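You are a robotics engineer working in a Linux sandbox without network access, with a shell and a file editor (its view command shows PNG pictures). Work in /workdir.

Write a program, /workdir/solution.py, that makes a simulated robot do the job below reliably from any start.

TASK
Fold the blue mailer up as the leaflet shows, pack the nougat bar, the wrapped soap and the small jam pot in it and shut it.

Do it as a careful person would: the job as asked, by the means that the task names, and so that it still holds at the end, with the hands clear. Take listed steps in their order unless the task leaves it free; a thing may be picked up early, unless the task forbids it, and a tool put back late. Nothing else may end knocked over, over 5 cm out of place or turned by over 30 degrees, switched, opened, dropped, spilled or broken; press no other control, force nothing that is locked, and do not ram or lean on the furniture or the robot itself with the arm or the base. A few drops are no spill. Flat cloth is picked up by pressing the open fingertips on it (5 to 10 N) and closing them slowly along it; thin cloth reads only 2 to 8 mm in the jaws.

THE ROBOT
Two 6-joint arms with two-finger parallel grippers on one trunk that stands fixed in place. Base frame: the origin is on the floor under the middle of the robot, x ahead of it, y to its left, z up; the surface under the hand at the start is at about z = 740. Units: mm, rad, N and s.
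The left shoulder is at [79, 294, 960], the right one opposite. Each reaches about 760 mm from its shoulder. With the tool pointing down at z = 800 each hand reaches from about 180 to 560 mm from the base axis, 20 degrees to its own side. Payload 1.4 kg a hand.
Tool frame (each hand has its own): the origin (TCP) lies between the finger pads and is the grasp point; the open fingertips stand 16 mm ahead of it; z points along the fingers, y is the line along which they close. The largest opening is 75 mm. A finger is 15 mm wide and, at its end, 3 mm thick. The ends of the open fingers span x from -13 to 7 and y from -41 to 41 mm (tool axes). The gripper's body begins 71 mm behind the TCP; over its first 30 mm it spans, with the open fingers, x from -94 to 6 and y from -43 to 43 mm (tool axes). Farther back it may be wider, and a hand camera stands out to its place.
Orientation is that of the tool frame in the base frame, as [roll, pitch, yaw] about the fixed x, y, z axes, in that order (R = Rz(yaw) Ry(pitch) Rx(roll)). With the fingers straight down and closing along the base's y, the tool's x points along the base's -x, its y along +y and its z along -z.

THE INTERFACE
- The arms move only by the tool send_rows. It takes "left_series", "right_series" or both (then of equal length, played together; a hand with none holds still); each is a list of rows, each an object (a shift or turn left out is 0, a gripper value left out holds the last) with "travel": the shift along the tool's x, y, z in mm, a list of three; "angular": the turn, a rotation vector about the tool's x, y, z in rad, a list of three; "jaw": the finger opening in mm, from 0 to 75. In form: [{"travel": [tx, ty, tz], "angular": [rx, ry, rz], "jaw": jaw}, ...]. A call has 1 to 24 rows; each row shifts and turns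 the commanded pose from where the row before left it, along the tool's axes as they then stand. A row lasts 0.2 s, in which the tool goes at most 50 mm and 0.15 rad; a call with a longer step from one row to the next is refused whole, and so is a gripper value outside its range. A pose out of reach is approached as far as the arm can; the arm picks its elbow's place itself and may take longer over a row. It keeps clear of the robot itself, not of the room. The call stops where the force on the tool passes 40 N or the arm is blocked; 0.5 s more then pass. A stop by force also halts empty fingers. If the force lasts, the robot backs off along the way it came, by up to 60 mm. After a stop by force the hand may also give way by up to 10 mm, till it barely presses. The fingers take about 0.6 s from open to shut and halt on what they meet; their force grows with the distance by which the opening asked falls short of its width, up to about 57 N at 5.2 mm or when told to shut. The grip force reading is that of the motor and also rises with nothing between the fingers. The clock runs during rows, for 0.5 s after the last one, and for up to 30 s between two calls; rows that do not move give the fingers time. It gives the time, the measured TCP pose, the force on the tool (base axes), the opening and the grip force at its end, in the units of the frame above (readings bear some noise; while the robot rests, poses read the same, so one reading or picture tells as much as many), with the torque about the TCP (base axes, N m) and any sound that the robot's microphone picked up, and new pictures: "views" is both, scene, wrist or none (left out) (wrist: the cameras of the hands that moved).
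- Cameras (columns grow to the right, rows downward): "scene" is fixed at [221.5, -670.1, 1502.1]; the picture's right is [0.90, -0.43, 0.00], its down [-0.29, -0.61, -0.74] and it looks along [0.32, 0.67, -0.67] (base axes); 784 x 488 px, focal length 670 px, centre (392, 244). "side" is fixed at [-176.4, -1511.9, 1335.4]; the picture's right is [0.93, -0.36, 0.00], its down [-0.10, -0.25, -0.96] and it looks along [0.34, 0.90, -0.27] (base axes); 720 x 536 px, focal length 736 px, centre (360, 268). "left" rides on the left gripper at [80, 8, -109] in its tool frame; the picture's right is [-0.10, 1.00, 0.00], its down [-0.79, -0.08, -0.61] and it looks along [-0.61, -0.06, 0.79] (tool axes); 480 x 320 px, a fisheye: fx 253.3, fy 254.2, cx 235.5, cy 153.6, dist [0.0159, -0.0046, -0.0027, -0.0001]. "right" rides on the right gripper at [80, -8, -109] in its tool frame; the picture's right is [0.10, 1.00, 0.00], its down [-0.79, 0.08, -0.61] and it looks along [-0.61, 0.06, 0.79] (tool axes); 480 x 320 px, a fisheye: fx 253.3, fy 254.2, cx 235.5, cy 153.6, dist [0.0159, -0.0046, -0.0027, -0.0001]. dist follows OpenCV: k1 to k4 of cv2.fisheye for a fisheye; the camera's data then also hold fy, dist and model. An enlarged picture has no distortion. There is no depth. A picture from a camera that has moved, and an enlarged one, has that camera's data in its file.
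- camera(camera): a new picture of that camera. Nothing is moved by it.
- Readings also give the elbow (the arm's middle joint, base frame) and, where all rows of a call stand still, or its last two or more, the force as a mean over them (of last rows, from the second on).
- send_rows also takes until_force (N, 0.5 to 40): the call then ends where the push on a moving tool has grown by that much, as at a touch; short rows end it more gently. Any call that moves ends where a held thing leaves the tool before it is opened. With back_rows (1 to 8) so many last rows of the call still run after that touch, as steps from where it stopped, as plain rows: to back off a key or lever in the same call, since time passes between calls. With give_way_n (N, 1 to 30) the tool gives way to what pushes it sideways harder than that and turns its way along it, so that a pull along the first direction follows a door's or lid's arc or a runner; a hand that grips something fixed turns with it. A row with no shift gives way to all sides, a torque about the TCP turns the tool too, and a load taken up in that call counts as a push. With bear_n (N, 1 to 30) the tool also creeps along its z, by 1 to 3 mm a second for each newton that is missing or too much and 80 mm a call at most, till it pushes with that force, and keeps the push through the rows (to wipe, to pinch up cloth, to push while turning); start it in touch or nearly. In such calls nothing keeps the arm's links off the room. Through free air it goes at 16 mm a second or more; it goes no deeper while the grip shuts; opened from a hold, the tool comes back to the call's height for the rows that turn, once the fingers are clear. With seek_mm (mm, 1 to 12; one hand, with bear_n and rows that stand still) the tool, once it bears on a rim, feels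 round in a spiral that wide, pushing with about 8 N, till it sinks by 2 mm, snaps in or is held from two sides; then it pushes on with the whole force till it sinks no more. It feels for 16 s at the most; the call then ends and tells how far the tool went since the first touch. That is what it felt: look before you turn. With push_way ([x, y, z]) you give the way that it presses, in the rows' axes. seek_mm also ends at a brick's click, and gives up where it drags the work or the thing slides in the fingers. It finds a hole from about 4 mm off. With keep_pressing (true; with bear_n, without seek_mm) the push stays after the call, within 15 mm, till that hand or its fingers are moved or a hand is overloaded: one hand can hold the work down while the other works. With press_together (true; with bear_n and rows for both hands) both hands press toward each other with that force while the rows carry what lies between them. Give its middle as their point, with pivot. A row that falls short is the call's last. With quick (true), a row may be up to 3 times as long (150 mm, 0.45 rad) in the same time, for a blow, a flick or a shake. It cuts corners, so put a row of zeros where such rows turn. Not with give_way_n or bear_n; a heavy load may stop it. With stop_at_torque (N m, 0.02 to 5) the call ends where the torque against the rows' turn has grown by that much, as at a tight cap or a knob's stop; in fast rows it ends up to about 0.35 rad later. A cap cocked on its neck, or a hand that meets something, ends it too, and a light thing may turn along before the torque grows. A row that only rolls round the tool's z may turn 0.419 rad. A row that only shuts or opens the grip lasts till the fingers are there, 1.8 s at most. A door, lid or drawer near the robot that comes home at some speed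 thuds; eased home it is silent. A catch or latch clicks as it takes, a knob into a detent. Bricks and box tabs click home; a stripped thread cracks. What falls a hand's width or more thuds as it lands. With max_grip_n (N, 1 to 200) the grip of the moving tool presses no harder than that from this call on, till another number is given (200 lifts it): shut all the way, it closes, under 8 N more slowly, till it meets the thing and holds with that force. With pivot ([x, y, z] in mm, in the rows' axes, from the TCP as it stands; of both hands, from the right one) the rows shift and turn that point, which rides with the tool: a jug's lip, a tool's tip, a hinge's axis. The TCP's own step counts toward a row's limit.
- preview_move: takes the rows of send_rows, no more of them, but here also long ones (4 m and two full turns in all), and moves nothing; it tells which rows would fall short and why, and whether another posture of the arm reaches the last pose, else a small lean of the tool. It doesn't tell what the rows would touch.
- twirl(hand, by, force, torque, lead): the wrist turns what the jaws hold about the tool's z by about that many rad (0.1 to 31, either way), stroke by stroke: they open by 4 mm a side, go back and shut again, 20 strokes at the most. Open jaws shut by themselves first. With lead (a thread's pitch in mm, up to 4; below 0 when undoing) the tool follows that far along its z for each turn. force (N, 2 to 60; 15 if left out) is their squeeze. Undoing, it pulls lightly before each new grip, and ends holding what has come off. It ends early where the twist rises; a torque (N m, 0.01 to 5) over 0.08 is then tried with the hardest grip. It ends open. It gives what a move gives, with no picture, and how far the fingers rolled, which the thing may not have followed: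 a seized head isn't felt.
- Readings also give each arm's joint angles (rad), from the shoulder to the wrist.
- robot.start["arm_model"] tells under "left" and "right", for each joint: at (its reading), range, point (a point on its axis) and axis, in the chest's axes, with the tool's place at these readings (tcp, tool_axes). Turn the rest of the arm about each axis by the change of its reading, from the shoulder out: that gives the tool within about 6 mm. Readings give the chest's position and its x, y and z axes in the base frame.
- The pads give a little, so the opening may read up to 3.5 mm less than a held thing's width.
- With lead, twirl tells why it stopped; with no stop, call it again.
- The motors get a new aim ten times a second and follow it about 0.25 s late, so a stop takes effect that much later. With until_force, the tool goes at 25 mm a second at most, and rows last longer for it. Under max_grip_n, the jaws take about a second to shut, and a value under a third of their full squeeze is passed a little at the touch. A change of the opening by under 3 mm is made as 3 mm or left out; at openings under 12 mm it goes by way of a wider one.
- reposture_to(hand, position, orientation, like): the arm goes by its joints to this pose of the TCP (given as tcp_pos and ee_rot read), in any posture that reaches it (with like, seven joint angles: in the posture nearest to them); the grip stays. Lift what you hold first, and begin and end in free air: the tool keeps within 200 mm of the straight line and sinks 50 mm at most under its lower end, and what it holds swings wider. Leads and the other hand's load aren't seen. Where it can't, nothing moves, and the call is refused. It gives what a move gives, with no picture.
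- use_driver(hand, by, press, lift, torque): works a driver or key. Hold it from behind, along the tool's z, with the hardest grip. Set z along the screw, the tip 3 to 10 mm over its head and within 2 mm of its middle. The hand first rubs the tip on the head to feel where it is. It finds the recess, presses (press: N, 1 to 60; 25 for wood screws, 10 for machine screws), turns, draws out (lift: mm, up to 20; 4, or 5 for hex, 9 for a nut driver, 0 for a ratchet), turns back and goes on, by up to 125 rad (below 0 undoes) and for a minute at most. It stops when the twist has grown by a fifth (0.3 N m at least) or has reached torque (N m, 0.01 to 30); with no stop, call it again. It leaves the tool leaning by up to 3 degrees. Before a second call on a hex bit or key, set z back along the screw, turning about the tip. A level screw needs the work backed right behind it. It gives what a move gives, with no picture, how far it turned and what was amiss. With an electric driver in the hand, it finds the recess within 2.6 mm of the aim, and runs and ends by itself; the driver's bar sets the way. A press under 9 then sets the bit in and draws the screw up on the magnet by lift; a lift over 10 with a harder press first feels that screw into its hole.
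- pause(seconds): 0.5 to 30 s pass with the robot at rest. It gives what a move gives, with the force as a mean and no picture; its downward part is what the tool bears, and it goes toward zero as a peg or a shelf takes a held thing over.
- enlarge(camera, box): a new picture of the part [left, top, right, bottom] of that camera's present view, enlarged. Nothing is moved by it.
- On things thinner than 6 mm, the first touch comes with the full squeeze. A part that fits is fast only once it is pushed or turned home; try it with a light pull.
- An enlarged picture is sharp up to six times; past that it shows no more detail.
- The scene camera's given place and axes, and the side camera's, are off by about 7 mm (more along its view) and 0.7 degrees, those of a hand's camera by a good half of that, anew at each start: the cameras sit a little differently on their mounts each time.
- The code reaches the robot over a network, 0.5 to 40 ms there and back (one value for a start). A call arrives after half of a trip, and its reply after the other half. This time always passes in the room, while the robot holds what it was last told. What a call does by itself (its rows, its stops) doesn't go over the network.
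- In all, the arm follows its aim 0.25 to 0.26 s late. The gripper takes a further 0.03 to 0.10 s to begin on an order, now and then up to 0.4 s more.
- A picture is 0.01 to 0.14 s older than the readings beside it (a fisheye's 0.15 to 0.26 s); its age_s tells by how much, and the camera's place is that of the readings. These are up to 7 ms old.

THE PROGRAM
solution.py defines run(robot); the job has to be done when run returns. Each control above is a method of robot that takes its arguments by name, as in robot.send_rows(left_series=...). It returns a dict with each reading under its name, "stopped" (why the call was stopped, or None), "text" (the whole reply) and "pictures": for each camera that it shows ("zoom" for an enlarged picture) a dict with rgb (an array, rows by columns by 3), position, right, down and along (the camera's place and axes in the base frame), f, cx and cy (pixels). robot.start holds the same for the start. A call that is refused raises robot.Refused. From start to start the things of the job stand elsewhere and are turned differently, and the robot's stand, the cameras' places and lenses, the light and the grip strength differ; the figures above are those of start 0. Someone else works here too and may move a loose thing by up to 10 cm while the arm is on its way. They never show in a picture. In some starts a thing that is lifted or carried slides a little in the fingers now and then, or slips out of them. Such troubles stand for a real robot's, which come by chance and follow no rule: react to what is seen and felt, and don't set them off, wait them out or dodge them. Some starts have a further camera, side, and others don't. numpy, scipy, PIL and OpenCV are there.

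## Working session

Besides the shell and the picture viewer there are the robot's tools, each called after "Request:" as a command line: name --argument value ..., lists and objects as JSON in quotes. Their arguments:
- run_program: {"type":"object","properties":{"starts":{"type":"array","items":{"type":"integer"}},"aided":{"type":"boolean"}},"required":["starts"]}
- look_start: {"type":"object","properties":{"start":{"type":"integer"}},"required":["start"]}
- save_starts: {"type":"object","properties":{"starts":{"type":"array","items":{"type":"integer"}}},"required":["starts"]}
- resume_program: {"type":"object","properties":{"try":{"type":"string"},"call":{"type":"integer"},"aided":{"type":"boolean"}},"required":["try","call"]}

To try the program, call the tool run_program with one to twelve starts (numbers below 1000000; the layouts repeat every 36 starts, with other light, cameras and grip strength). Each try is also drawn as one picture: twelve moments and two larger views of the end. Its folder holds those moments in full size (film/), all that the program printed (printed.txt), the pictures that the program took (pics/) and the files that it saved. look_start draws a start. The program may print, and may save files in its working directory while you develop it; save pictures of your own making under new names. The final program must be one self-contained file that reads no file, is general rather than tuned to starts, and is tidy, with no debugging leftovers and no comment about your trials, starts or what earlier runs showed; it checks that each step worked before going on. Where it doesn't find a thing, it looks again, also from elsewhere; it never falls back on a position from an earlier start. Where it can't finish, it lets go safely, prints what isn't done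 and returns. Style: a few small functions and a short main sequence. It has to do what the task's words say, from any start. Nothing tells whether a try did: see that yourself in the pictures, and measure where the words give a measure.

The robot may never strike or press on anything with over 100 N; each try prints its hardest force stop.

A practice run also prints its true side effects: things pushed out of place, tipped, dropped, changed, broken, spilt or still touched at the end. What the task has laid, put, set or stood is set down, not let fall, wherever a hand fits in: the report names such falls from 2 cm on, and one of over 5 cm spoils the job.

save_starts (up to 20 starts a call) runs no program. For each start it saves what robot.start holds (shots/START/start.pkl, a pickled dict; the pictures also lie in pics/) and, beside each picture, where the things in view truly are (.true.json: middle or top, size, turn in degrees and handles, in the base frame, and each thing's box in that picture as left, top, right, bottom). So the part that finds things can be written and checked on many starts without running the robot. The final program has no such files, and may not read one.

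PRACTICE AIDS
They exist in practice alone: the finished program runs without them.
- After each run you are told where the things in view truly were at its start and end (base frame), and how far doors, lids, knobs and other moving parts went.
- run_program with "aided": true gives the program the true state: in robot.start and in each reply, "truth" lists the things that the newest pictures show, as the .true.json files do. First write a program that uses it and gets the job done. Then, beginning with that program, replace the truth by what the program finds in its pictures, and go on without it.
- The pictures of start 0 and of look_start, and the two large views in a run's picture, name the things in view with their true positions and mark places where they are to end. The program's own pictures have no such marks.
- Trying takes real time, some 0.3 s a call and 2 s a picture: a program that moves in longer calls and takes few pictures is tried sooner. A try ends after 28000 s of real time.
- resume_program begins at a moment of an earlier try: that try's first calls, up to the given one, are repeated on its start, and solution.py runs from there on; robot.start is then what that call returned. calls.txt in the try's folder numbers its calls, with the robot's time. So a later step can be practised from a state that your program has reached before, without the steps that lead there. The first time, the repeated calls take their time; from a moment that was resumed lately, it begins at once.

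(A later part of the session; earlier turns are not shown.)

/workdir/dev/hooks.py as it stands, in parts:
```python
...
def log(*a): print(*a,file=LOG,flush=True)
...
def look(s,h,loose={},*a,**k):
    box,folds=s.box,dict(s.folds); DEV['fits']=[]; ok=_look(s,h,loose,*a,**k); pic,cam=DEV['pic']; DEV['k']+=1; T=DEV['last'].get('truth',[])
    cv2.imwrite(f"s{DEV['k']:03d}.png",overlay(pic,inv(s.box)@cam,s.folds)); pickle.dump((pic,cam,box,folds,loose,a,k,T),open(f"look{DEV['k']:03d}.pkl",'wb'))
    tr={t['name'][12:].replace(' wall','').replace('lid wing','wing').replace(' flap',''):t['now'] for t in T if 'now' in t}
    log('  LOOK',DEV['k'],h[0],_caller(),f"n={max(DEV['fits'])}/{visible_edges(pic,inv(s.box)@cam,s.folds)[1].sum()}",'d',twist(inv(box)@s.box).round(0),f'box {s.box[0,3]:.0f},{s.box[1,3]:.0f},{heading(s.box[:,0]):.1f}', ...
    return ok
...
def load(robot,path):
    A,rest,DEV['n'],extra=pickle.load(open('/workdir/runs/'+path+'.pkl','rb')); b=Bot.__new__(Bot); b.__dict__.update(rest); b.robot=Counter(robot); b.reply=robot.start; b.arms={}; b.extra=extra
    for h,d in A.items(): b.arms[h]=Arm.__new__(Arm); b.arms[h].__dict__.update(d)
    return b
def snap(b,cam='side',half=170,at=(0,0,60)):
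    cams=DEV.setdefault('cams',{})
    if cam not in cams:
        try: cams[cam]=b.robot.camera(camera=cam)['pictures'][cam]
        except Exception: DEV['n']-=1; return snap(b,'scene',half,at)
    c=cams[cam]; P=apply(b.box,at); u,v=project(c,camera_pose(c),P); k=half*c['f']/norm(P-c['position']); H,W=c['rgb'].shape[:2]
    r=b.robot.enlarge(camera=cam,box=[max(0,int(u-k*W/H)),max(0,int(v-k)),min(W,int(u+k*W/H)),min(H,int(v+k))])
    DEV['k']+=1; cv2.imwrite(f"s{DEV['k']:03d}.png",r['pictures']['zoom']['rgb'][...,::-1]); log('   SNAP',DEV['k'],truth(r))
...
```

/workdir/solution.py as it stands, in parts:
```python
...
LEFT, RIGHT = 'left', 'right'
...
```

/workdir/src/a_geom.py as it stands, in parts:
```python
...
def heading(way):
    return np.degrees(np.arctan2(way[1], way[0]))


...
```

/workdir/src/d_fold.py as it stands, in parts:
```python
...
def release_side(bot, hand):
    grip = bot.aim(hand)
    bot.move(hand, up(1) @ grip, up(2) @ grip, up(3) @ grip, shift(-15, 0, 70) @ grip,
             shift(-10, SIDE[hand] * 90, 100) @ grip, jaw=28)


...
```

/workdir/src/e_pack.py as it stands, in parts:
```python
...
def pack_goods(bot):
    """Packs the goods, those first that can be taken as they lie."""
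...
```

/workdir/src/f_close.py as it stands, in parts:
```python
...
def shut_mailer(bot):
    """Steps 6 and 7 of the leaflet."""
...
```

```bash
cd /workdir; cat src/b_vision.py; cat dev/hooks.py dev/dry.py dev/ed.py dev/lg.sh dev/mk.sh dev/sheet.py; cat tmp/d4.py
```

```text
# ---------------------------------------------------------------- seeing the mailer

def camera_pose(picture):
    return pose(np.stack([picture['right'], picture['down'], picture['along']], 1), picture['position'])


def project(picture, camera, points):
    x, y, z = np.moveaxis(apply(inv(camera), points), -1, 0)
    if picture.get('model') == 'fisheye':
        r = np.maximum(np.hypot(x, y), 1e-9)
        t = np.arctan2(r, z)
        scale = t * np.polyval([*picture['dist'][::-1], 1], t * t) / r
    else:
        scale = 1 / np.maximum(z, 1e-3)
    return np.stack([picture['cx'] + picture['f'] * x * scale,
                     picture['cy'] + picture.get('fy', picture['f']) * y * scale], -1)


def smooth(picture, sigma=.6):
    return cv2.GaussianBlur(picture['rgb'].astype('f4'), (0, 0), sigma)


def sample(image, pixels):
    pixels = np.asarray(pixels, 'f4') - .5
    return cv2.remap(image, pixels[..., 0], pixels[..., 1], cv2.INTER_LINEAR, borderMode=cv2.BORDER_REPLICATE)


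def in_picture(image, pixels):
    return np.all((pixels > 2) & (pixels < vec(*image.shape[1::-1]) - 2), -1)


def blueness(colours):
    return (colours[..., 2] - colours[..., 0]) / (colours.sum(-1) + 30)


def plan_view(picture, camera, corner, shape, cell, height):
    """The picture laid on a level grid (rows along y, columns along x), and where it covers the grid."""
    x, y = np.meshgrid(corner[0] + cell * np.arange(shape[1]), corner[1] + cell * np.arange(shape[0]))
    points = np.stack([x, y, np.full(shape, TABLE + height)], -1)
    pixels = project(picture, camera, points)
    rays = points - camera[:3, 3]
    seen = (rays @ camera[:3, 2] > .3 * norm(rays, axis=-1)) & in_picture(picture['rgb'], pixels)
    return sample(smooth(picture), pixels), seen


def find_blank(views, yaws):
    """The rough pose of the flat blank, by matching its silhouette with the blue in the pictures."""
    corner, cell = vec(-150, -850), 5
    evidence = np.zeros((300, 240), 'f4')
    for picture, camera in views:
        colours, seen = plan_view(picture, camera, corner, evidence.shape, cell, CARD)
        evidence += seen * ((blueness(colours) > .1) * 1. - (blueness(colours) < -.08))
    matches = []
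    for yaw in yaws:
        shape = np.zeros((133, 133), 'u1')
        for *_, outline in PANELS.values():
            cv2.fillPoly(shape, [np.int32((outline @ rot(Z, yaw)[:2, :2].T / cell + 66) * 16)], 1, shift=4)
        template = np.float32(2. * shape - cv2.dilate(shape, np.ones((9, 9), 'u1')))
        _, score, _, place = cv2.minMaxLoc(cv2.matchTemplate(evidence, template, cv2.TM_CCORR))
        matches.append((score / shape.sum(), *(corner + cell * (vec(*place) + 66)), yaw))
    score, *best = max(matches)
    return on_table(*best) if score > .15 else None


def first_hit(frames, eye, points):
    """For the ray from the eye to each point, the part of that way at which it first meets a panel."""
    nearest = np.full(len(points), np.inf)
    for name, frame in frames.items():
        start = apply(inv(frame), eye)
        way = apply(inv(frame), points) - start
        part = -start[2] / (way[:, 2] + 1e-9)
        hit = (part > 0) & inside(PANELS[name][3], start + way * part[:, None])
        nearest = np.where(hit, np.minimum(nearest, part), nearest)
    return nearest


def on_panels(folds, owner, points):
    frames = np.array(list(panel_frames(folds).values()))[owner]
    return np.einsum('nij,nj->ni', frames[:, :3, :3], points) + frames[:, :3, 3]


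def visible_edges(picture, view, folds):
    """The edge points at which a blue face is seen to end on its brown cut or on the background."""
    frames, eye = panel_frames(folds), view[:3, 3]
    ray = np.array([apply(inv(frame), eye) for frame in frames.values()])[EDGE_PANEL] - EDGE_PLACE
    distance = norm(ray, axis=1)
    points = EDGE_PLACE + np.sign(ray[:, 2:]) * Z * CARD / 2
    places = on_panels(folds, EDGE_PANEL, points)
    cut_pixels = CARD * (ray * EDGE_OUT).sum(1) / distance ** 2 * picture['f']
    alone = np.isinf(first_hit(frames, eye, on_panels(folds, EDGE_PANEL, points + 5 * EDGE_OUT)))
    return points, ((abs(ray[:, 2]) > .15 * distance) & (first_hit(frames, eye, places) > 1 - 1 / distance)
                    & (alone | EDGE_CUT & (cut_pixels > 1.3)) & ((places - eye) @ view[:3, 2] > .4 * distance)
                    & in_picture(picture['rgb'], project(picture, view, places)))


def find_edges(image, pixels, outward, reach):
    """Along each outward line, the nearest clear change from blue to a warm colour."""
    offsets = np.arange(-reach - 2.5, reach + 2.51, .5)
    lines = pixels[:, None] + outward[:, None] * offsets[:, None]
    colours = sample(image, lines)
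    blue, valid = blueness(colours), in_picture(image, lines)
    beyond = np.minimum(blue[:, 7:-3], blue[:, 10:])
    clear = (blue[:, :-10] > .07) & (beyond < np.minimum(.02, blue[:, :-10] - .12)) & valid[:, :-10] & valid[:, 10:]
    score = clear * np.minimum(blue[:, 3:-7] - blue[:, 7:-3], 1) * (1 - .6 * abs(offsets[5:-5]) / reach)
    best = score.argmax(1)
    level = np.take_along_axis(colours[..., 2] - colours[..., 0], best[:, None] + np.arange(11), 1)
    level = np.minimum.accumulate(level, 1)
    share = (level - level[:, -1:]) / (level[:, :1] - level[:, -1:] + 1e-6)
    return pixels + outward * (offsets[best] + .5 * (share.sum(1) - .5))[:, None], score.max(1) > .03


def fit_mailer(picture, view, folds, spread, loose, reaches=(18, 12, 8, 5, 3, 3)):
    """Refines the camera's pose in the mailer's frame and the loose folds, by the edges in one picture.

    spread says how far the mailer's pose may be off (as a twist), loose the same for each fold.
    Gives the number of edge points that agree, the view, the folds and the view's information matrix.
    """
    image, names, x = smooth(picture), list(loose), np.zeros(6 + len(loose))

    def state(x):
        return view @ untwist(x), {**folds, **{n: folds.get(n, 0) + d for n, d in zip(names, x[6:])}}

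    def pixels(x, owner, points):
        camera, angles = state(x)
        return project(picture, camera, on_panels(angles, owner, points))

    for reach in reaches:
        points, seen = visible_edges(picture, *state(x))
        owner, points, out = EDGE_PANEL[seen], points[seen], EDGE_OUT[seen]
        if len(points) < 25:
            return 0, view, folds, None
        here = pixels(x, owner, points)
        normal = (pixels(x, owner, points + np.cross(out, Z)) - here)[:, ::-1] * (1, -1)
        normal *= np.sign(((pixels(x, owner, points + out) - here) * normal).sum(1))[:, None]
        normal /= norm(normal, axis=1)[:, None] + 1e-9
        targets, found = find_edges(image, here, normal, reach)

        def error(x):
            return ((pixels(x, owner, points) - targets) * normal).sum(1)[found]

        def prior(x):
            return np.r_[twist(view @ inv(state(x)[0])) / spread, x[6:] / vec(*loose.values())]

        for _ in range(3):
            weight = 1 / np.hypot(1, error(x) / max(.6, reach / 5)) ** 1.5
            x, information = least_squares(lambda x: np.r_[weight * error(x), 2 * prior(x)], x, 1)
    return (abs(error(x)) < 1).sum(), *state(x), information[:6, :6]


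def find_tips(picture, camera, opening):
    """How far the fingertips, seen against the blue card, lie from their nominal places (tool axes)."""
    blue, found = blueness(smooth(picture, 1)), []
    tips = np.array([(5, s * (opening / 2 + 1.5), 13.6) for s in (-1, 1)])
    for column, row in project(picture, camera, tips).astype(int):
        left, top = max(0, column - 55), max(0, row - 55)
        window = blue[top:row + 75, left:column + 55]
        dark = np.uint8(window < .55 * np.median(window[:12]))
        labels = cv2.connectedComponents(cv2.morphologyEx(dark, cv2.MORPH_OPEN, np.ones((3, 3), 'u1')))[1]
        if not labels[-1].any():
            return None
        rows, columns = np.nonzero(labels == np.bincount(labels[-1])[1:].argmax() + 1)
        found.append((left + columns[rows < rows.min() + 5].mean() + .5, top + rows.min()))

    def error(x):
        return (project(picture, camera, tips + x) - found).ravel()

    offset = least_squares(error, np.zeros(3), 3)[0]
    return offset if abs(error(offset)).max() < 3 and norm(offset) < 14 else None



# ======================= dev hooks
import pickle,sys,traceback
np.set_printoptions(precision=1,suppress=True,linewidth=200)
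LOG=open('log.txt','w'); DEV={'n':0,'k':0,'truth':{}}
def log(*a): print(*a,file=LOG,flush=True)
def _short(n): return ''.join(w[0] for w in n.split()[2:])
def truth(r):
    for t in r.get('truth',[]): DEV['truth'][t['name']]=t
    T=r.get('truth',[])
    return ' '.join(f"{_short(t['name'])}={t['now']:.0f}" for t in T if 'now' in t and abs(t['now'])>3.5 and not 87.5<t['now']<92)+' '+' '.join(f"[{t['centre'][0]:.0f},{t['centre'][1]:.0f},{t['centre'][2]-741:.0f}] y{(t['yaw']+270)%360-180:.0f} t{t['tilt']}" for t in T if t['name']=='blue mailer')
class Counter:
    def __init__(s,r): s.r=r; s.start=r.start; s.Refused=r.Refused
    def __getattr__(s,k):
        def f(**kw):
            DEV['n']+=1; r=getattr(s.r,k)(**kw); DEV['last']=r
            if k=='send_rows':
                x=[l for l in r['text'].split('\n') if any(w in l for w in('heard','stopped','out of reach'))]
                if x: log('   TEXT',DEV['n'],' | '.join(x)[:150])
            return r
        return f
def _caller():
    f=sys._getframe(2)
    while f.f_code.co_name in('move','go','park','shut','<listcomp>'): f=f.f_back
    return f.f_code.co_name
_go=Bot.go
def go(s,h,*g,**k):
    try: _go(s,h,*g,**k)
    finally:
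        Bi=inv(s.box); G=s.arms[h].goal; r=s.reply; I=lambda v:','.join(f'{x:.0f}' for x in v)
        log(DEV['n'],h[0],f"{r['clock']:.0f}",_caller(),'to',I(apply(Bi@G,TIP)),'e',I(Bi[:3,:3]@(apply(s.measured(h),TIP)-apply(G,TIP))),'F',I(Bi[:3,:3]@r[h+'_contact_force']),'w',r[h+'_grip_width'],'|',truth(r))
Bot.go=go
_photo=Bot.photograph
def photograph(s,h): DEV['pic']=_photo(s,h); return DEV['pic']
Bot.photograph=photograph
def overlay(pic,view,folds,k=2):
    im=cv2.resize(pic['rgb'][...,::-1],None,fx=k,fy=k,interpolation=cv2.INTER_CUBIC); im=np.uint8(255*(im/255)**.75)
    P,seen=visible_edges(pic,view,folds)
    for u,v in project(pic,view,on_panels(folds,EDGE_PANEL[seen],P[seen]))*k: cv2.circle(im,(int(u),int(v)),1,(0,255,0),-1)
    return im
_fit=fit_mailer
def fit_mailer(*a,**k):
    r=_fit(*a,**k); DEV.setdefault('fits',[]).append(r[0]); return r
_look=Bot.look
def look(s,h,loose={},*a,**k):
    box,folds=s.box,dict(s.folds); DEV['fits']=[]; ok=_look(s,h,loose,*a,**k); pic,cam=DEV['pic']; DEV['k']+=1; T=DEV['last'].get('truth',[])
    cv2.imwrite(f"s{DEV['k']:03d}.png",overlay(pic,inv(s.box)@cam,s.folds)); pickle.dump((pic,cam,box,folds,loose,a,k,T),open(f"look{DEV['k']:03d}.pkl",'wb'))
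    tr={t['name'][12:].replace(' wall','').replace('lid wing','wing').replace(' flap',''):t['now'] for t in T if 'now' in t}
    log('  LOOK',DEV['k'],h[0],_caller(),f"n={max(DEV['fits'])}/{visible_edges(pic,inv(s.box)@cam,s.folds)[1].sum()}",'d',twist(inv(box)@s.box).round(0),f'box {s.box[0,3]:.0f},{s.box[1,3]:.0f},{heading(s.box[:,0]):.1f}',' '.join(f"{_short('a b '+n)}={s.folds.get(n,0):.1f}({tr.get(n,'?')})" for n in loose),'|',truth(DEV['last']).split('[')[-1] if T else '')
    return ok
Bot.look=look
_solve=solve_flaws
def solve_flaws(b,sights): r=_solve(b,sights); log('  cal',len(sights),round(r,1)); return r
def save(b,name,**extra):
    pickle.dump(({h:a.__dict__ for h,a in b.arms.items()},{k:v for k,v in b.__dict__.items() if k not in('robot','reply','arms')},DEV['n'],extra),open(name+'.pkl','wb')); log('SAVED',name,'at call',DEV['n'])
def load(robot,path):
    A,rest,DEV['n'],extra=pickle.load(open('/workdir/runs/'+path+'.pkl','rb')); b=Bot.__new__(Bot); b.__dict__.update(rest); b.robot=Counter(robot); b.reply=robot.start; b.arms={}; b.extra=extra
    for h,d in A.items(): b.arms[h]=Arm.__new__(Arm); b.arms[h].__dict__.update(d)
    return b
def snap(b,cam='side',half=170,at=(0,0,60)):
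    cams=DEV.setdefault('cams',{})
    if cam not in cams:
        try: cams[cam]=b.robot.camera(camera=cam)['pictures'][cam]
        except Exception: DEV['n']-=1; return snap(b,'scene',half,at)
    c=cams[cam]; P=apply(b.box,at); u,v=project(c,camera_pose(c),P); k=half*c['f']/norm(P-c['position']); H,W=c['rgb'].shape[:2]
    r=b.robot.enlarge(camera=cam,box=[max(0,int(u-k*W/H)),max(0,int(v-k)),min(W,int(u+k*W/H)),min(H,int(v+k))])
    DEV['k']+=1; cv2.imwrite(f"s{DEV['k']:03d}.png",r['pictures']['zoom']['rgb'][...,::-1]); log('   SNAP',DEV['k'],truth(r))
def _stage(name):
    f=globals()[name]
    def g(b,*a,**k):
        save(b,'_'.join([name]+[x for x in a if isinstance(x,str)]).replace(' ','_'),args=a)
        try: return f(b,*a,**k)
        except Exception as e:
            if not getattr(e,'seen',0): e.seen=1; log('FAIL',repr(e) if isinstance(e,Stuck) else traceback.format_exc())
            raise
    globals()[name]=g
for _n in('take_front_wall','crease_walls','lay_down','fold_ears','press_ears','pinch_ears','raise_side','lock_side','pack_goods','pack','shut_mailer','fold_tuck','lower_lid'):
    if _n in globals(): _stage(_n)
import pickle,sys,glob
for f in sorted(glob.glob('/workdir/src/[a-f]_*.py')): exec(open(f).read())
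np.set_printoptions(precision=1,suppress=True,linewidth=200)
class Fake:
    def pause(s,**k): pass
    def __init__(s,i): s.start=pickle.load(open(f'/workdir/shots/{i}/start.pkl','rb'))
GRID=np.array([(u,v,0.) for u in np.arange(-117,283,7) for v in np.arange(-221,222,7)]); _o=[];_p=[]
for i,(n,(*_,o)) in enumerate(PANELS.items()): m=inside(o,GRID); _p+=list(GRID[m])+[(*c,0) for c in o]; _o+=[i]*(m.sum()+len(o))
_o=np.array(_o);_p=np.array(_p); OWN=[list(PANELS)[i] for i in _o]
def cloud(f): return on_panels(f,_o,_p)
def boxd(P,lo,hi): return norm(np.maximum(0,np.maximum(vec(*lo)-P,P-vec(*hi))),axis=1)
def hand_dist(P):
    cyl=np.hypot(np.maximum(0,np.hypot(P[:,0]+44,P[:,1])-32),np.maximum(0,np.maximum(-250-P[:,2],P[:,2]+85)))
    return np.min([boxd(P,(-100,-45,-85),(10,45,-52)),cyl,boxd(P,(0,-20,-128),(100,20,-98))],0)
NEAR={}
def near(lim=12): return [(k,v) for k,v in NEAR.items() if v[0]<lim]
WORST={}; ROWS=[0]
def send(self,hand,ticks,options,again=2):
    arm=self.arms[hand]; q=getattr(arm,'fq',arm.rest); f=sys._getframe(2); f=f.f_back if f.f_code.co_name=='move' else f; key=(f.f_code.co_name,f.f_lineno,hand[0])
    for T,w in ticks:
        q,e=arm.inverse(T,q); m=abs(q[:,None]-arm.limits).min(1); room=min(apply(T,(0,0,-240))[0]-125,(T@arm.mount)[0,3]-170)
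        WORST[key]=min(WORST.get(key,(9,)),(round(m.min()-e/50,2),f'q{m.argmin()+1}'),(round(room/150,2),'body'))
        G=arm.true_tool(q); P=apply(inv(G)@self.box,cloud(self.folds)); d=hand_dist(P)
        k=d.argmin(); NEAR[key]=min(NEAR.get(key,(999,)),(round(d[k]),OWN[k]))
    arm.fq=q; arm.sent=T; self.reply={**self.reply,hand+'_joint angles':np.insert(q,2,0)}; ROWS[0]+=len(ticks)*.2+.7; self.clicks+=1
class Any(float):
    __lt__=__gt__=lambda a,b:True
Bot.send=send; Bot.opening=lambda s,h:Any(68); Bot.measured=lambda s,h:s.arms[h].goal
def look(s,h,loose={},**k):
    for n in loose: s.folds.setdefault(n,0)
    return True
Bot.look=look
LAY=pickle.load(open('/workdir/tmp/lay2.pkl','rb'))
def fresh(i):
    b=Bot(Fake(i)); m=LAY[i]['blue mailer']; b.box=on_table(*m[0][:2],m[1]+90); WORST.clear(); NEAR.clear(); ROWS[0]=0; b.park(LEFT); b.park(RIGHT); return b
def bad(lim=.12): return [(k,v) for k,v in WORST.items() if v[0]<lim]
def sub(f,a,b,n=1):
    import glob
    f=glob.glob(f'/workdir/src/{f}_*.py')[0] if len(f)==1 else f
    s=open(f).read(); assert s.count(a)>=1,(f,a); open(f,'w').write(s.replace(a,b) if n==0 else s.replace(a,b,n))
# usage: lg.sh [grep-regex] [ids|-] [ncols] [run]
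cd /workdir; d=$(ls -dt runs/${4:-*}* | head -1); echo $d; tr -s ' ' < $d/log.txt | sed -E 's/\[ /[/g; s/\. / /g; s/-0([, ])/0\1/g' | grep -E "${1:-.}" | cut -c1-200; [ "${2:--}" != 0 ] && python3 dev/sheet.py $d ${2:--} ${3:-4}
cd /workdir; cat src/[a-g]_*.py dev/hooks.py - > solution.py
import sys,glob,cv2,numpy as np
d=sys.argv[1]; d=d if '/' in d else sorted(glob.glob(f'runs/{d}*'))[0]
fs=sorted(glob.glob(d+'/s[0-9]*.png'))
if len(sys.argv)>2 and sys.argv[2]!='-': k=[int(a) for a in sys.argv[2].split(',')]; fs=[f for f in fs if int(f[-7:-4]) in k]
nc=int(sys.argv[3]) if len(sys.argv)>3 else 4; w=min(1440//nc,440); h=w*3//4; ims=[]
for f in fs:
    im=cv2.imread(f); s=min(w/im.shape[1],h/im.shape[0]); im=cv2.resize(im,None,fx=s,fy=s,interpolation=cv2.INTER_AREA)
    t=np.zeros((h,w,3),'u1'); t[:im.shape[0],:im.shape[1]]=(255*(im[:h,:w]/255.)**.75); cv2.putText(t,str(int(f[-7:-4])),(4,20),0,.7,(0,255,255),2); ims.append(t)
while len(ims)%nc: ims.append(ims[0]*0)
if ims: cv2.imwrite('tmp/a.png',np.vstack([np.hstack(ims[i:i+nc]) for i in range(0,len(ims),nc)]))
exec(open('/workdir/dev/dry.py').read())
N={'nougat bar':'nougat bar','soap':'wrapped soap','jam pot':'small jam pot'}
Bot.photograph=lambda s,h:None
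_drag,_pack=drag,pack
def drag(b,s,e):
    _drag(b,s,e); g=CUR[0]; P=TRUE[g.name]; a=b.arms[LEFT]; TRUE[g.name]=pose(rot(Z,heading(P[:,0])+a.bearing(HANDY_SPOT)-a.bearing(P[:3,3])),HANDY_SPOT); OUT.append('drag '+g.name[:4]+f' {np.degrees(np.arccos(-s[2,2])):.0f}')
def pack(b,g,t,l): OUT.append(g.name[:4]+f' {np.degrees(np.arccos(-t[2,2])):.0f}'); return _pack(b,g,t,l)
def find_good(sight,g,m): CUR[:]=[g]; return (.7 if len(m)==9 else .5),TRUE[g.name]
CUR=[]; ALL={}; AN={}
for i in range(36):
    b=fresh(i); b.box=on_table(395,-185,-40); b.folds={'front':89,'back':89,**{f'{h} {n}':90 for h in SIDE for n in('front ear','back ear','outer','top','inner')}}
    b.move(LEFT,astride(1,150)); b.move(LEFT,astride(1,24)); WORST.clear(); NEAR.clear(); release_side(b,LEFT)
    TRUE={g.name:pose(rot(Z,LAY[i][N[g.name]][1]),(*LAY[i][N[g.name]][0][:2],TABLE)) for g in GOODS}; OUT=[]
    try: pack_goods(b)
    except Stuck as e: OUT=OUT[:5]+[str(e)]
    print(i,OUT,[(k[0],k[1],float(v[0]),v[1]) for k,v in bad(.05)],[(k[1],*v) for k,v in near(3)])
```

```bash
cd /workdir; sh dev/mk.sh <<'E'
def run(robot):
    b=load(robot,'057_start1/tray')
    release_side(b,LEFT)
    b.look(LEFT,{'lid':3})
    try:
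        pack_goods(b)
        snap(b,'scene',150)
        shut_mailer(b)
    finally:
        snap(b,'scene',150); snap(b)
E
cat >> dev/hooks.py <<'E'
def _things(): return ' '.join(f"{t['name'].split()[-1]}[{t['centre'][0]:.0f},{t['centre'][1]:.0f},{t['centre'][2]-740:.0f}]y{t.get('yaw',0):.0f}t{t.get('tilt',0)}" for t in DEV['last'].get('truth',[]) if t['name'] in('nougat bar','wrapped soap','small jam pot'))
_fg=find_good
def find_good(sight,good,middles):
    r=_fg(sight,good,middles); log('  GOOD',good.name,f'{r[0]:.2f}',None if r[1] is None else (r[1][:2,3].round(0),round(heading(r[1][:,0]))),'|',_things()); return r
E
sh dev/mk.sh <<'E'
def run(robot):
    b=load(robot,'057_start1/tray')
    release_side(b,LEFT)
    b.look(LEFT,{'lid':3})
    try:
        pack_goods(b)
        snap(b,'scene',150); log(_things())
        shut_mailer(b)
    finally:
        snap(b,'scene',150); snap(b)
E
```

```text
(no output)
```

Request:
resume_program --try "057_start1" --call 183 --aided true

```text
start 1: the program crashed; ended at 304 s after 13 calls; force stops 0; side effects: none; picture: runs/058_start1/film.png
truly, at the start (base frame, mm): blue mailer middle [357.0, -116.0, 741.0], turned -90.0 degrees; nougat bar middle [606.0, 113.0, 748.0], turned 103.0 degrees; blue mailer inside top [361.0, -116.0, 743.0], turned -90.0 degrees; wrapped soap middle [484.0, 109.0, 750.0], turned -23.0 degrees; small jam pot middle [332.0, 160.0, 755.0], turned -97.0 degrees; blue mailer front wall middle [270.0, -116.0, 741.0], turned to 0.0 degrees (shut 90.0, open 0.0); blue mailer right front ear middle [271.0, -231.0, 741.0], turned to -0.0 degrees (shut 90.0, open 0.0); blue mailer right outer wall middle [356.0, -240.0, 741.0], turned to -0.0 degrees (shut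 90.0, open 0.0); blue mailer left front ear middle [272.0, -1.0, 741.0], turned to -0.0 degrees (shut 90.0, open 0.0); blue mailer back wall middle [444.0, -117.0, 741.0], turned to -0.0 degrees (shut 90.0, open 0.0); blue mailer left outer wall middle [358.0, 8.0, 741.0], turned to -0.0 degrees (shut 90.0, open 0.0); blue mailer right wall top middle [356.0, -274.0, 741.0], turned to 0.0 degrees (shut 90.0, open 0.0); blue mailer right back ear middle [442.0, -232.0, 741.0], turned to 0.0 degrees (shut 90.0, open 0.0); blue mailer left wall top middle [358.0, 42.0, 741.0], turned to 0.0 degrees (shut 90.0, open 0.0); blue mailer right inner wall middle [356.0, -307.0, 741.0], turned to 0.0 degrees (shut 90.0, open 0.0); blue mailer left back ear middle [443.0, -2.0, 741.0], turned to 0.0 degrees (shut 90.0, open 0.0)
truly, at the end (base frame, mm): blue mailer middle [391.0, -188.0, 741.0], turned -131.0 degrees; nougat bar middle [606.0, 113.0, 748.0], turned 103.0 degrees; blue mailer inside top [394.0, -190.0, 743.0], turned -131.0 degrees; wrapped soap middle [484.0, 110.0, 750.0], turned -22.0 degrees; small jam pot middle [332.0, 160.0, 755.0], turned -97.0 degrees; blue mailer right lid wing middle [368.0, -305.0, 858.0], turned to 0.1 degrees (shut 90.0, open 0.0); blue mailer right wall top middle [332.0, -256.0, 803.0], turned to 81.6 degrees (shut 90.0, open 0.0); blue mailer tuck flap middle [436.0, -226.0, 939.0], turned to 1.2 degrees (shut 90.0, open 0.0); blue mailer right outer wall middle [330.0, -259.0, 772.0], turned to 89.6 degrees (shut 90.0, open 0.0); blue mailer right inner wall middle [335.0, -254.0, 774.0], turned to 97.7 degrees (shut 90.0, open 0.0); blue mailer lid middle [436.0, -226.0, 857.0], turned to 0.1 degrees (shut 90.0, open 0.0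); blue mailer back wall middle [434.0, -225.0, 772.0], turned to 88.9 degrees (shut 90.0, open 0.0); blue mailer front wall middle [348.0, -151.0, 772.0], turned to 89.0 degrees (shut 90.0, open 0.0); blue mailer left front ear middle [425.0, -99.0, 771.0], turned to 89.5 degrees (shut 90.0, open 0.0); blue mailer left lid wing middle [504.0, -147.0, 858.0], turned to 0.0 degrees (shut 90.0, open 0.0); blue mailer left wall top middle [450.0, -119.0, 803.0], turned to 80.4 degrees (shut 90.0, open 0.0)
truly, parts that move: blue mailer front wall turns from 90 (shut) to 0 (open) degrees: 0 at the start, 0 to 89 on the way, 89 at the end; blue mailer right front ear turns from 90 (shut) to 0 (open) degrees: -0 at the start, -0 to 90.4 on the way, 89.5 at the end; blue mailer right outer wall turns from 90 (shut) to 0 (open) degrees: -0 at the start, -0 to 90.4 on the way, 89.6 at the end; blue mailer left front ear turns from 90 (shut) to 0 (open) degrees: -0 at the start, -0 to 89.9 on the way, 89.5 at the end; blue mailer back wall turns from 90 (shut) to 0 (open) degrees: -0 at the start, -0 to 88.9 on the way, 88.9 at the end; blue mailer left outer wall turns from 90 (shut) to 0 (open) degrees: -0 at the start, -0 to 90.3 on the way, 89.6 at the end; blue mailer right wall top turns from 90 (shut) to 0 (open) degrees: 0 at the start, 0 to 99 on the way, 81.6 at the end; blue mailer right back ear turns from 90 (shut) to 0 (open) degrees: 0 at the start, 0 to 90.1 on the way, 89.5 at the end
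Traceback (most recent call last):
  File "solution.py", line 1391, in run
    pack_goods(b)
    ~~~~~~~~~~^^^
  File "solution.py", line 1375, in g
    try: return f(b,*a,**k)
                ~^^^^^^^^^^
  File "solution.py", line 1211, in pack_goods
    if pack(bot, good, *(grasp_of(good, now) or grasp)):
       ~~~~^^^^^^^^^^^^^^^^^^^^^^^^^^^^^^^^^^^^^^^^^^^^
  File "solution.py", line 1374, in g
    save(b,'_'.join([name]+[x for x in a if isinstance(x,str)]).replace(' ','_'),args=a)
    ~~~~^^^^^^^^^^^^^^^^^^^^^^^^^^^^^^^^^^^^^^^^^^^^^^^^^^^^^^^^^^^^^^^^^^^^^^^^^^^^^^^^
  File "solution.py", line 1358, in save
    pickle.dump(({h:a.__dict__ for h,a in b.arms.items()},{k:v for k,v in b.__dict__.items() if k not in('robot','reply','arms')},DEV['n'],extra),open(name+'.pkl','wb')); log('SAVED',name,'at call',DEV['n'])
    ~~~~~~~~~~~^^^^^^^^^^^^^^^^^^^^^^^^^^^^^^^^^^^^^^^^^^^^^^^^^^^^^^^^^^^^^^^^^^^^^^^^^^^^^^^^^^^^^^^^^^^^^^^^^^^^^^^^^^^^^^^^^^^^^^^^^^^^^^^^^^^^^^^^^^^^^^^^^^^^^^^^^^
_pickle.PicklingError: Can't pickle <class '<run_path>.Good'>: import of module '<run_path>' failed
```

```bash
cd /workdir; sed -i "s/replace(' ','_'),args=a)/replace(' ','_')+(a[0].name[:4] if a and isinstance(a[0],Good) else ''),args=[tuple(x) if isinstance(x,Good) else x for x in a])/" dev/hooks.py; sh dev/mk.sh <<'E'
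def run(robot):
    b=load(robot,'057_start1/tray')
    try:
        release_side(b,LEFT)
        b.look(LEFT,{'lid':3})
        pack_goods(b)
        snap(b,'scene',150); log(_things())
        shut_mailer(b)
    except Exception: log(traceback.format_exc())
    snap(b,'scene',150); snap(b)
E
```

```text
(no output)
```

Request:
resume_program --try "057_start1" --call 183 --aided true

```text
start 1: the program ran to its end; ended at 403 s after 79 calls; force stops 0; side effects: none; picture: runs/059_start1/film.png
truly, at the start (base frame, mm): blue mailer middle [357.0, -116.0, 741.0], turned -90.0 degrees; nougat bar middle [606.0, 113.0, 748.0], turned 103.0 degrees; blue mailer inside top [361.0, -116.0, 743.0], turned -90.0 degrees; wrapped soap middle [484.0, 109.0, 750.0], turned -23.0 degrees; small jam pot middle [332.0, 160.0, 755.0], turned -97.0 degrees; blue mailer front wall middle [270.0, -116.0, 741.0], turned to 0.0 degrees (shut 90.0, open 0.0); blue mailer right front ear middle [271.0, -231.0, 741.0], turned to -0.0 degrees (shut 90.0, open 0.0); blue mailer right outer wall middle [356.0, -240.0, 741.0], turned to -0.0 degrees (shut 90.0, open 0.0); blue mailer left front ear middle [272.0, -1.0, 741.0], turned to -0.0 degrees (shut 90.0, open 0.0); blue mailer back wall middle [444.0, -117.0, 741.0], turned to -0.0 degrees (shut 90.0, open 0.0); blue mailer left outer wall middle [358.0, 8.0, 741.0], turned to -0.0 degrees (shut 90.0, open 0.0); blue mailer right wall top middle [356.0, -274.0, 741.0], turned to 0.0 degrees (shut 90.0, open 0.0); blue mailer right back ear middle [442.0, -232.0, 741.0], turned to 0.0 degrees (shut 90.0, open 0.0); blue mailer left wall top middle [358.0, 42.0, 741.0], turned to 0.0 degrees (shut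 90.0, open 0.0); blue mailer right inner wall middle [356.0, -307.0, 741.0], turned to 0.0 degrees (shut 90.0, open 0.0); blue mailer left back ear middle [443.0, -2.0, 741.0], turned to 0.0 degrees (shut 90.0, open 0.0)
truly, at the end (base frame, mm): blue mailer middle [367.0, -239.0, 741.0], turned -115.0 degrees; nougat bar middle [396.0, -200.0, 771.0], turned 142.0 degrees; wrapped soap middle [391.0, -202.0, 753.0], turned -28.0 degrees; small jam pot middle [342.0, -274.0, 758.0], turned -102.0 degrees; blue mailer front wall middle [316.0, -215.0, 772.0], turned to 89.4 degrees (shut 90.0, open 0.0); blue mailer right wall top middle [329.0, -320.0, 803.0], turned to 81.6 degrees (shut 90.0, open 0.0); blue mailer right inner wall middle [330.0, -317.0, 774.0], turned to 97.7 degrees (shut 90.0, open 0.0); blue mailer right outer wall middle [327.0, -323.0, 772.0], turned to 89.6 degrees (shut 90.0, open 0.0); blue mailer lid middle [420.0, -264.0, 857.0], turned to -0.5 degrees (shut 90.0, open 0.0); blue mailer back wall middle [419.0, -263.0, 772.0], turned to 89.2 degrees (shut 90.0, open 0.0); blue mailer left wall top middle [405.0, -157.0, 803.0], turned to 82.4 degrees (shut 90.0, open 0.0); blue mailer right lid wing middle [376.0, -358.0, 858.0], turned to 0.1 degrees (shut 90.0, open 0.0); blue mailer left front ear middle [376.0, -144.0, 771.0], turned to 89.5 degrees (shut 90.0, open 0.0); blue mailer left inner wall middle [404.0, -160.0, 773.0], turned to 96.9 degrees (shut 90.0, open 0.0); blue mailer left lid wing middle [464.0, -169.0, 858.0], turned to 0.0 degrees (shut 90.0, open 0.0); blue mailer left outer wall middle [407.0, -154.0, 772.0], turned to 89.6 degrees (shut 90.0, open 0.0)
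truly, parts that move: blue mailer front wall turns from 90 (shut) to 0 (open) degrees: 0 at the start, 0 to 89.4 on the way, 89.4 at the end; blue mailer right front ear turns from 90 (shut) to 0 (open) degrees: -0 at the start, -0 to -0 on the way, -0 at the end; blue mailer right outer wall turns from 90 (shut) to 0 (open) degrees: -0 at the start, -0 to 89.6 on the way, 89.6 at the end; blue mailer left front ear turns from 90 (shut) to 0 (open) degrees: -0 at the start, -0 to 89.5 on the way, 89.5 at the end; blue mailer back wall turns from 90 (shut) to 0 (open) degrees: -0 at the start, -0 to 89.7 on the way, 89.2 at the end; blue mailer left outer wall turns from 90 (shut) to 0 (open) degrees: -0 at the start, -0 to 89.9 on the way, 89.6 at the end; blue mailer right wall top turns from 90 (shut) to 0 (open) degrees: 0 at the start, 0 to 81.6 on the way, 81.6 at the end; blue mailer right back ear turns from 90 (shut) to 0 (open) degrees: 0 at the start, 0 to 0 on the way, 0 at the end
```

```bash
cd /workdir; sh dev/lg.sh . - 4 059
```

```text
runs/059_start1
184 l 294 release_side to -18,180,124 e -1,0,-3 F -4,0,-2 w 27.6 | lwt=80 liw=99 rwt=82 [391,-188,0] y-41 t0
 LOOK 1 l run n=177/277 d [0 0 -3 -2 -2 -0.] box 392,-185,-40.9 l=1.3(0.1) | 391,-188,0] y-41 t0
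SAVED pack_goods at call 186
187 l 298 survey_goods to -345,212,198 e 0,1,1 F 4,0,1 w 74.9 | rwt=82 riw=98 lwt=80 liw=99 [391,-188,0] y-41 t0
 GOOD nougat bar 0.69 (array([610., 118.]), 102) | bar[606,113,8]y103t0 soap[484,110,10]y-22t0 pot[332,160,15]y-97t0
 GOOD soap 0.77 (array([487., 114.]), 157) | bar[606,113,8]y103t0 soap[484,110,10]y-22t0 pot[332,160,15]y-97t0
 GOOD jam pot 0.70 (array([333., 163.]), -12) | bar[606,113,8]y103t0 soap[484,110,10]y-22t0 pot[332,160,15]y-97t0
190 l 303 pack_goods to -288,221,84 e 0,0,1 F -1,1,3 w 74.9 | rwt=82 riw=98 lwt=80 [391,-188,0] y-41 t0
 GOOD jam pot 0.66 (array([334., 162.]), -12) | bar[606,113,8]y103t0 soap[484,110,10]y-22t0 pot[332,160,15]y-97t0
SAVED packjam at call 192
193 l 305 pack to -271,224,13 e -2,0,0 F -1,1,2 w 67.0 | rwt=82 riw=98 [391,-188,0] y-41 t0
194 l 309 pack to -271,224,14 e -3,0,-1 F 1,0,0 w 44.4 | rwt=82 riw=98 [391,-188,0] y-41 t0
195 l 310 pack to -271,225,49 e -3,-1,-2 F 0,0,-4 w 44.4 | rwt=82 riw=98 lwt=80 [391,-188,0] y-41 t0
196 l 312 pack to -115,60,53 e -2,-1,-2 F -6,2,0 w 44.4 | lwt=80 liw=99 rwt=82 riw=98 [391,-188,0] y-41 t0
197 l 314 pack to -105,-45,92 e -3,-1,-2 F -5,3,-1 w 44.4 | rwt=82 riw=98 lwt=80 liw=99 [391,-188,0] y-41 t0
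 LOOK 2 l pack n=157/352 d [0 0 1 1 1 1.] box 393,-185,-40.5 l=1.3(0.1) | 391,-188,0] y-41 t0
200 l 317 pack to 0,-46,92 e -1,-1,-2 F -11,5,-2 w 44.4 | rwt=82 riw=98 lwt=80 liw=99 [391,-188,0] y-41 t0
201 l 319 pack to 0,-46,25 e -3,0,-2 F -3,1,2 w 44.4 | riw=98 rwt=82 liw=99 lwt=80 [391,-188,0] y-41 t0
202 l 320 pack to 0,-46,17 e -3,0,-1 F -3,1,2 w 44.4 | riw=98 rwt=82 liw=99 lwt=80 [389,-189,0] y-40 t0
203 l 322 pack to 0,-46,27 e -1,0,-3 F 8,-4,-4 w 52.3 | riw=98 rwt=82 liw=99 lwt=80 [385,-189,0] y-38 t0
204 l 324 pack to -80,-6,147 e -2,0,-3 F 7,-3,1 w 52.3 | lwt=80 rwt=82 liw=99 riw=98 [385,-189,0] y-38 t0
205 l 327 pack_goods to -143,282,80 e 0,0,-1 F 0,-1,2 w 74.9 | rwt=82 riw=98 lwt=80 liw=99 [385,-189,0] y-38 t0
 GOOD soap 0.69 (array([486., 114.]), 158) | bar[606,113,8]y103t0 soap[484,110,10]y-22t0 pot[358,-222,18]y-112t0
SAVED packsoap at call 207
208 l 330 pack to -128,286,10 e -1,0,-1 F 0,0,1 w 61.9 | rwt=82 riw=98 lwt=80 liw=99 [385,-189,0] y-38 t0
209 l 333 pack to -128,286,10 e -1,0,-2 F 1,-1,0 w 39.6 | rwt=82 riw=98 lwt=80 liw=99 [385,-189,0] y-38 t0
210 l 334 pack to -128,286,46 e -3,0,-3 F 1,0,-3 w 39.6 | rwt=82 riw=98 lwt=80 liw=99 [385,-189,0] y-38 t0
211 l 336 pack to -115,60,49 e -3,0,-1 F -4,2,0 w 39.6 | lwt=80 liw=99 rwt=82 [385,-189,0] y-38 t0
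212 l 337 pack to -105,47,88 e -3,1,-3 F 0,1,-4 w 39.6 | lwt=80 liw=99 rwt=82 [385,-189,0] y-38 t0
 LOOK 3 l pack n=134/334 d [-1 0 7 -4 -7 0.] box 386,-188,-38.4 l=0.9(0.1) | 385,-189,0] y-38 t0
215 l 340 pack to 0,47,88 e -2,1,-2 F -10,2,0 w 39.6 | lwt=80 liw=99 rwt=82 [385,-189,0] y-38 t0
216 l 342 pack to 0,47,21 e -3,0,-1 F 0,0,1 w 39.6 | liw=99 lwt=80 riw=98 rwt=82 [385,-189,0] y-38 t0
217 l 344 pack to 0,47,13 e -2,0,-1 F 0,0,1 w 39.6 | liw=99 lwt=80 riw=98 [386,-189,0] y-38 t0
218 l 345 pack to 0,47,23 e -2,-1,-3 F 0,0,-1 w 47.8 | liw=99 lwt=81 riw=98 rwt=82 [386,-186,0] y-39 t0
219 l 348 pack to -80,87,143 e -1,1,-2 F 8,-3,0 w 47.8 | lwt=81 liw=99 rwt=82 [386,-186,0] y-39 t0
220 l 350 pack_goods to -26,388,76 e -2,1,-3 F -9,-6,0 w 74.6 | rwt=82 riw=98 lwt=81 [386,-186,0] y-39 t0
 GOOD nougat bar 0.86 (array([608., 118.]), 103) | bar[606,113,8]y103t0 soap[417,-156,13]y-40t0 pot[358,-219,18]y-113t0
SAVED packnoug at call 222
223 l 353 pack to -20,381,7 e 0,-1,-1 F 6,4,0 w 51.6 | rwt=82 riw=98 lwt=81 [386,-186,0] y-39 t0
224 l 357 pack to -20,381,7 e -1,0,-3 F 4,3,0 w 29.3 | rwt=82 riw=98 lwt=81 [386,-186,0] y-39 t0
 TEXT 225 stopped in row 3 (left hand): the held thing left the tool; the commanded pose is now the measured one
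227 l 361 pack to -20,380,43 e -1,0,-2 F -1,0,0 w 0.0 | rwt=82 riw=98 lwt=81 [386,-186,0] y-39 t0
228 l 363 pack to -20,381,53 e 1,0,-1 F 2,1,0 w 7.9 | rwt=82 riw=98 lwt=81 [386,-186,0] y-39 t0
 TEXT 229 left hand out of reach, approached as far as the arm can: row 3 (row 3: the arm can't take that pose from this posture; short by 20.0 mm and 0.0 rad)
230 l 366 pack to -100,421,173 e 1,0,4 F 9,7,1 w 7.9 | rwt=82 riw=98 lwt=81 liw=99 [386,-186,0] y-39 t0
231 l 369 survey_goods to -332,231,199 e 2,-1,1 F 3,1,1 w 74.9 | rwt=82 riw=98 lwt=81 liw=99 [386,-186,0] y-39 t0
 GOOD nougat bar 0.70 (array([608., 123.]), 100) | bar[605,119,8]y99t0 soap[417,-156,13]y-40t0 pot[358,-219,18]y-113t0
234 l 374 pack_goods to -35,395,77 e 2,2,3 F -6,-5,-1 w 74.9 | rwt=82 riw=98 lwt=81 [386,-186,0] y-39 t0
 GOOD nougat bar 0.85 (array([608., 124.]), 98) | bar[605,119,8]y99t0 soap[417,-156,13]y-40t0 pot[358,-219,18]y-113t0
SAVED packnoug at call 236
237 l 376 pack to -24,386,7 e 1,1,4 F 7,4,0 w 52.1 | rwt=82 riw=98 lwt=81 [386,-186,0] y-39 t0
238 l 378 pack to -24,386,7 e 3,2,6 F -7,-4,2 w 28.8 | rwt=82 riw=98 lwt=81 [386,-186,0] y-39 t0
239 l 380 pack to -24,385,43 e 2,1,3 F -6,-3,1 w 28.8 | rwt=82 riw=98 lwt=81 [386,-186,0] y-39 t0
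240 l 383 pack to -115,60,45 e 1,2,1 F 5,-1,-2 w 28.8 | lwt=80 liw=99 rwt=82 [365,-219,0] y-26 t0
241 l 384 pack to -105,2,84 e 2,2,2 F -5,2,1 w 28.8 | lwt=80 liw=99 rwt=82 [348,-254,0] y-16 t0
 LOOK 4 l pack n=16/353 d [0 0 0 0 0 0.] box 386,-188,-38.4 l=0.9(0.0) | 348,-254,0] y-16 t0
244 l 387 pack to 0,2,84 e 1,1,3 F -11,3,-1 w 28.8 | lwt=80 liw=99 rwt=82 [357,-255,0] y-20 t0
245 l 389 pack to 0,2,17 e 11,-6,13 F -9,1,10 w 29.3 | liw=97 lwt=82 riw=98 rwt=82 [364,-248,0] y-24 t0
246 l 390 pack to 0,2,9 e 11,-6,19 F -8,-1,14 w 29.3 | liw=97 lwt=82 riw=98 rwt=82 [364,-248,0] y-24 t0
247 l 392 pack to 0,2,19 e 12,-5,8 F 1,-2,1 w 37.2 | liw=97 lwt=82 riw=98 rwt=82 [367,-240,0] y-25 t0
248 l 395 pack to -80,42,139 e 2,1,1 F 7,-4,1 w 37.2 | lwt=82 liw=97 rwt=82 riw=98 [367,-239,0] y-25 t0
 SNAP 5 lwt=82 liw=97 rwt=82 riw=98 [367,-239,0] y-25 t0
bar[396,-200,31]y142t0 soap[391,-202,13]y-28t0 pot[342,-274,18]y-102t0
SAVED shut_mailer at call 250
251 r 397 shut_mailer to -28,-110,130 e 0,0,1 F 0,-2,1 w 25.9 | rwt=82 lwt=82 riw=98 [367,-239,0] y-25 t0
 LOOK 6 r shut_mailer n=17/302 d [0 0 0 0 0 0.] box 386,-188,-38.4 l=0.9(-0.5) | 367,-239,0] y-25 t0
 TEXT 254 right hand out of reach, approached as far as the arm can: row 4 (row 4: the arm would meet the other arm; short by 27.0 mm and 0.0 rad)
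 TEXT 255 right hand out of reach, approached as far as the arm can: row 1 (row 1: the arm would meet the other arm; short by 26.0 mm and 0.0 rad)
 TEXT 256 right hand out of reach, approached as far as the arm can: row 1 (row 1: the arm would meet the other arm; short by 26.0 mm and 0.0 rad)
256 r 401 hold_side to -8,-90,26 e 0,0,52 F -1,1,2 w 25.9 | rwt=82 riw=98 lwt=82 liw=97 [367,-239,0] y-25 t0
 TEXT 257 right hand out of reach, approached as far as the arm can: row 1 (row 1: the arm would meet the other arm; short by 26.0 mm and 0.0 rad)
 TEXT 258 right hand out of reach, approached as far as the arm can: row 1 (row 1: the arm would meet the other arm; short by 27.0 mm and 0.0 rad)
 TEXT 259 right hand out of reach, approached as far as the arm can: row 1 (row 1: the arm would meet the other arm; short by 27.0 mm and 0.0 rad)
259 r 403 hold_side to -8,-90,24 e 0,0,53 F 0,-1,1 w 0.0 | rwt=82 riw=98 lwt=82 liw=97 [367,-239,0] y-25 t0
FAIL Stuck('the right wall was not caught')
Traceback (most recent call last):
 File "solution.py", line 1393, in run
 shut_mailer(b)
 ~~~~~~~~~~~^^^
 File "solution.py", line 1375, in g
 try: return f(b,*a,**k)
 ~^^^^^^^^^^
 File "solution.py", line 1289, in shut_mailer
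 hold_side(bot, RIGHT)
 ~~~~~~~~~^^^^^^^^^^^^
 File "solution.py", line 995, in hold_side
 raise Stuck(f'the {hand} wall was not caught')
<run_path>.Stuck: the right wall was not caught
 SNAP 7 rwt=82 riw=98 lwt=82 liw=97 [367,-239,0] y-25 t0
 SNAP 8 rwt=82 riw=98 lwt=82 liw=97 [367,-239,0] y-25 t0
```

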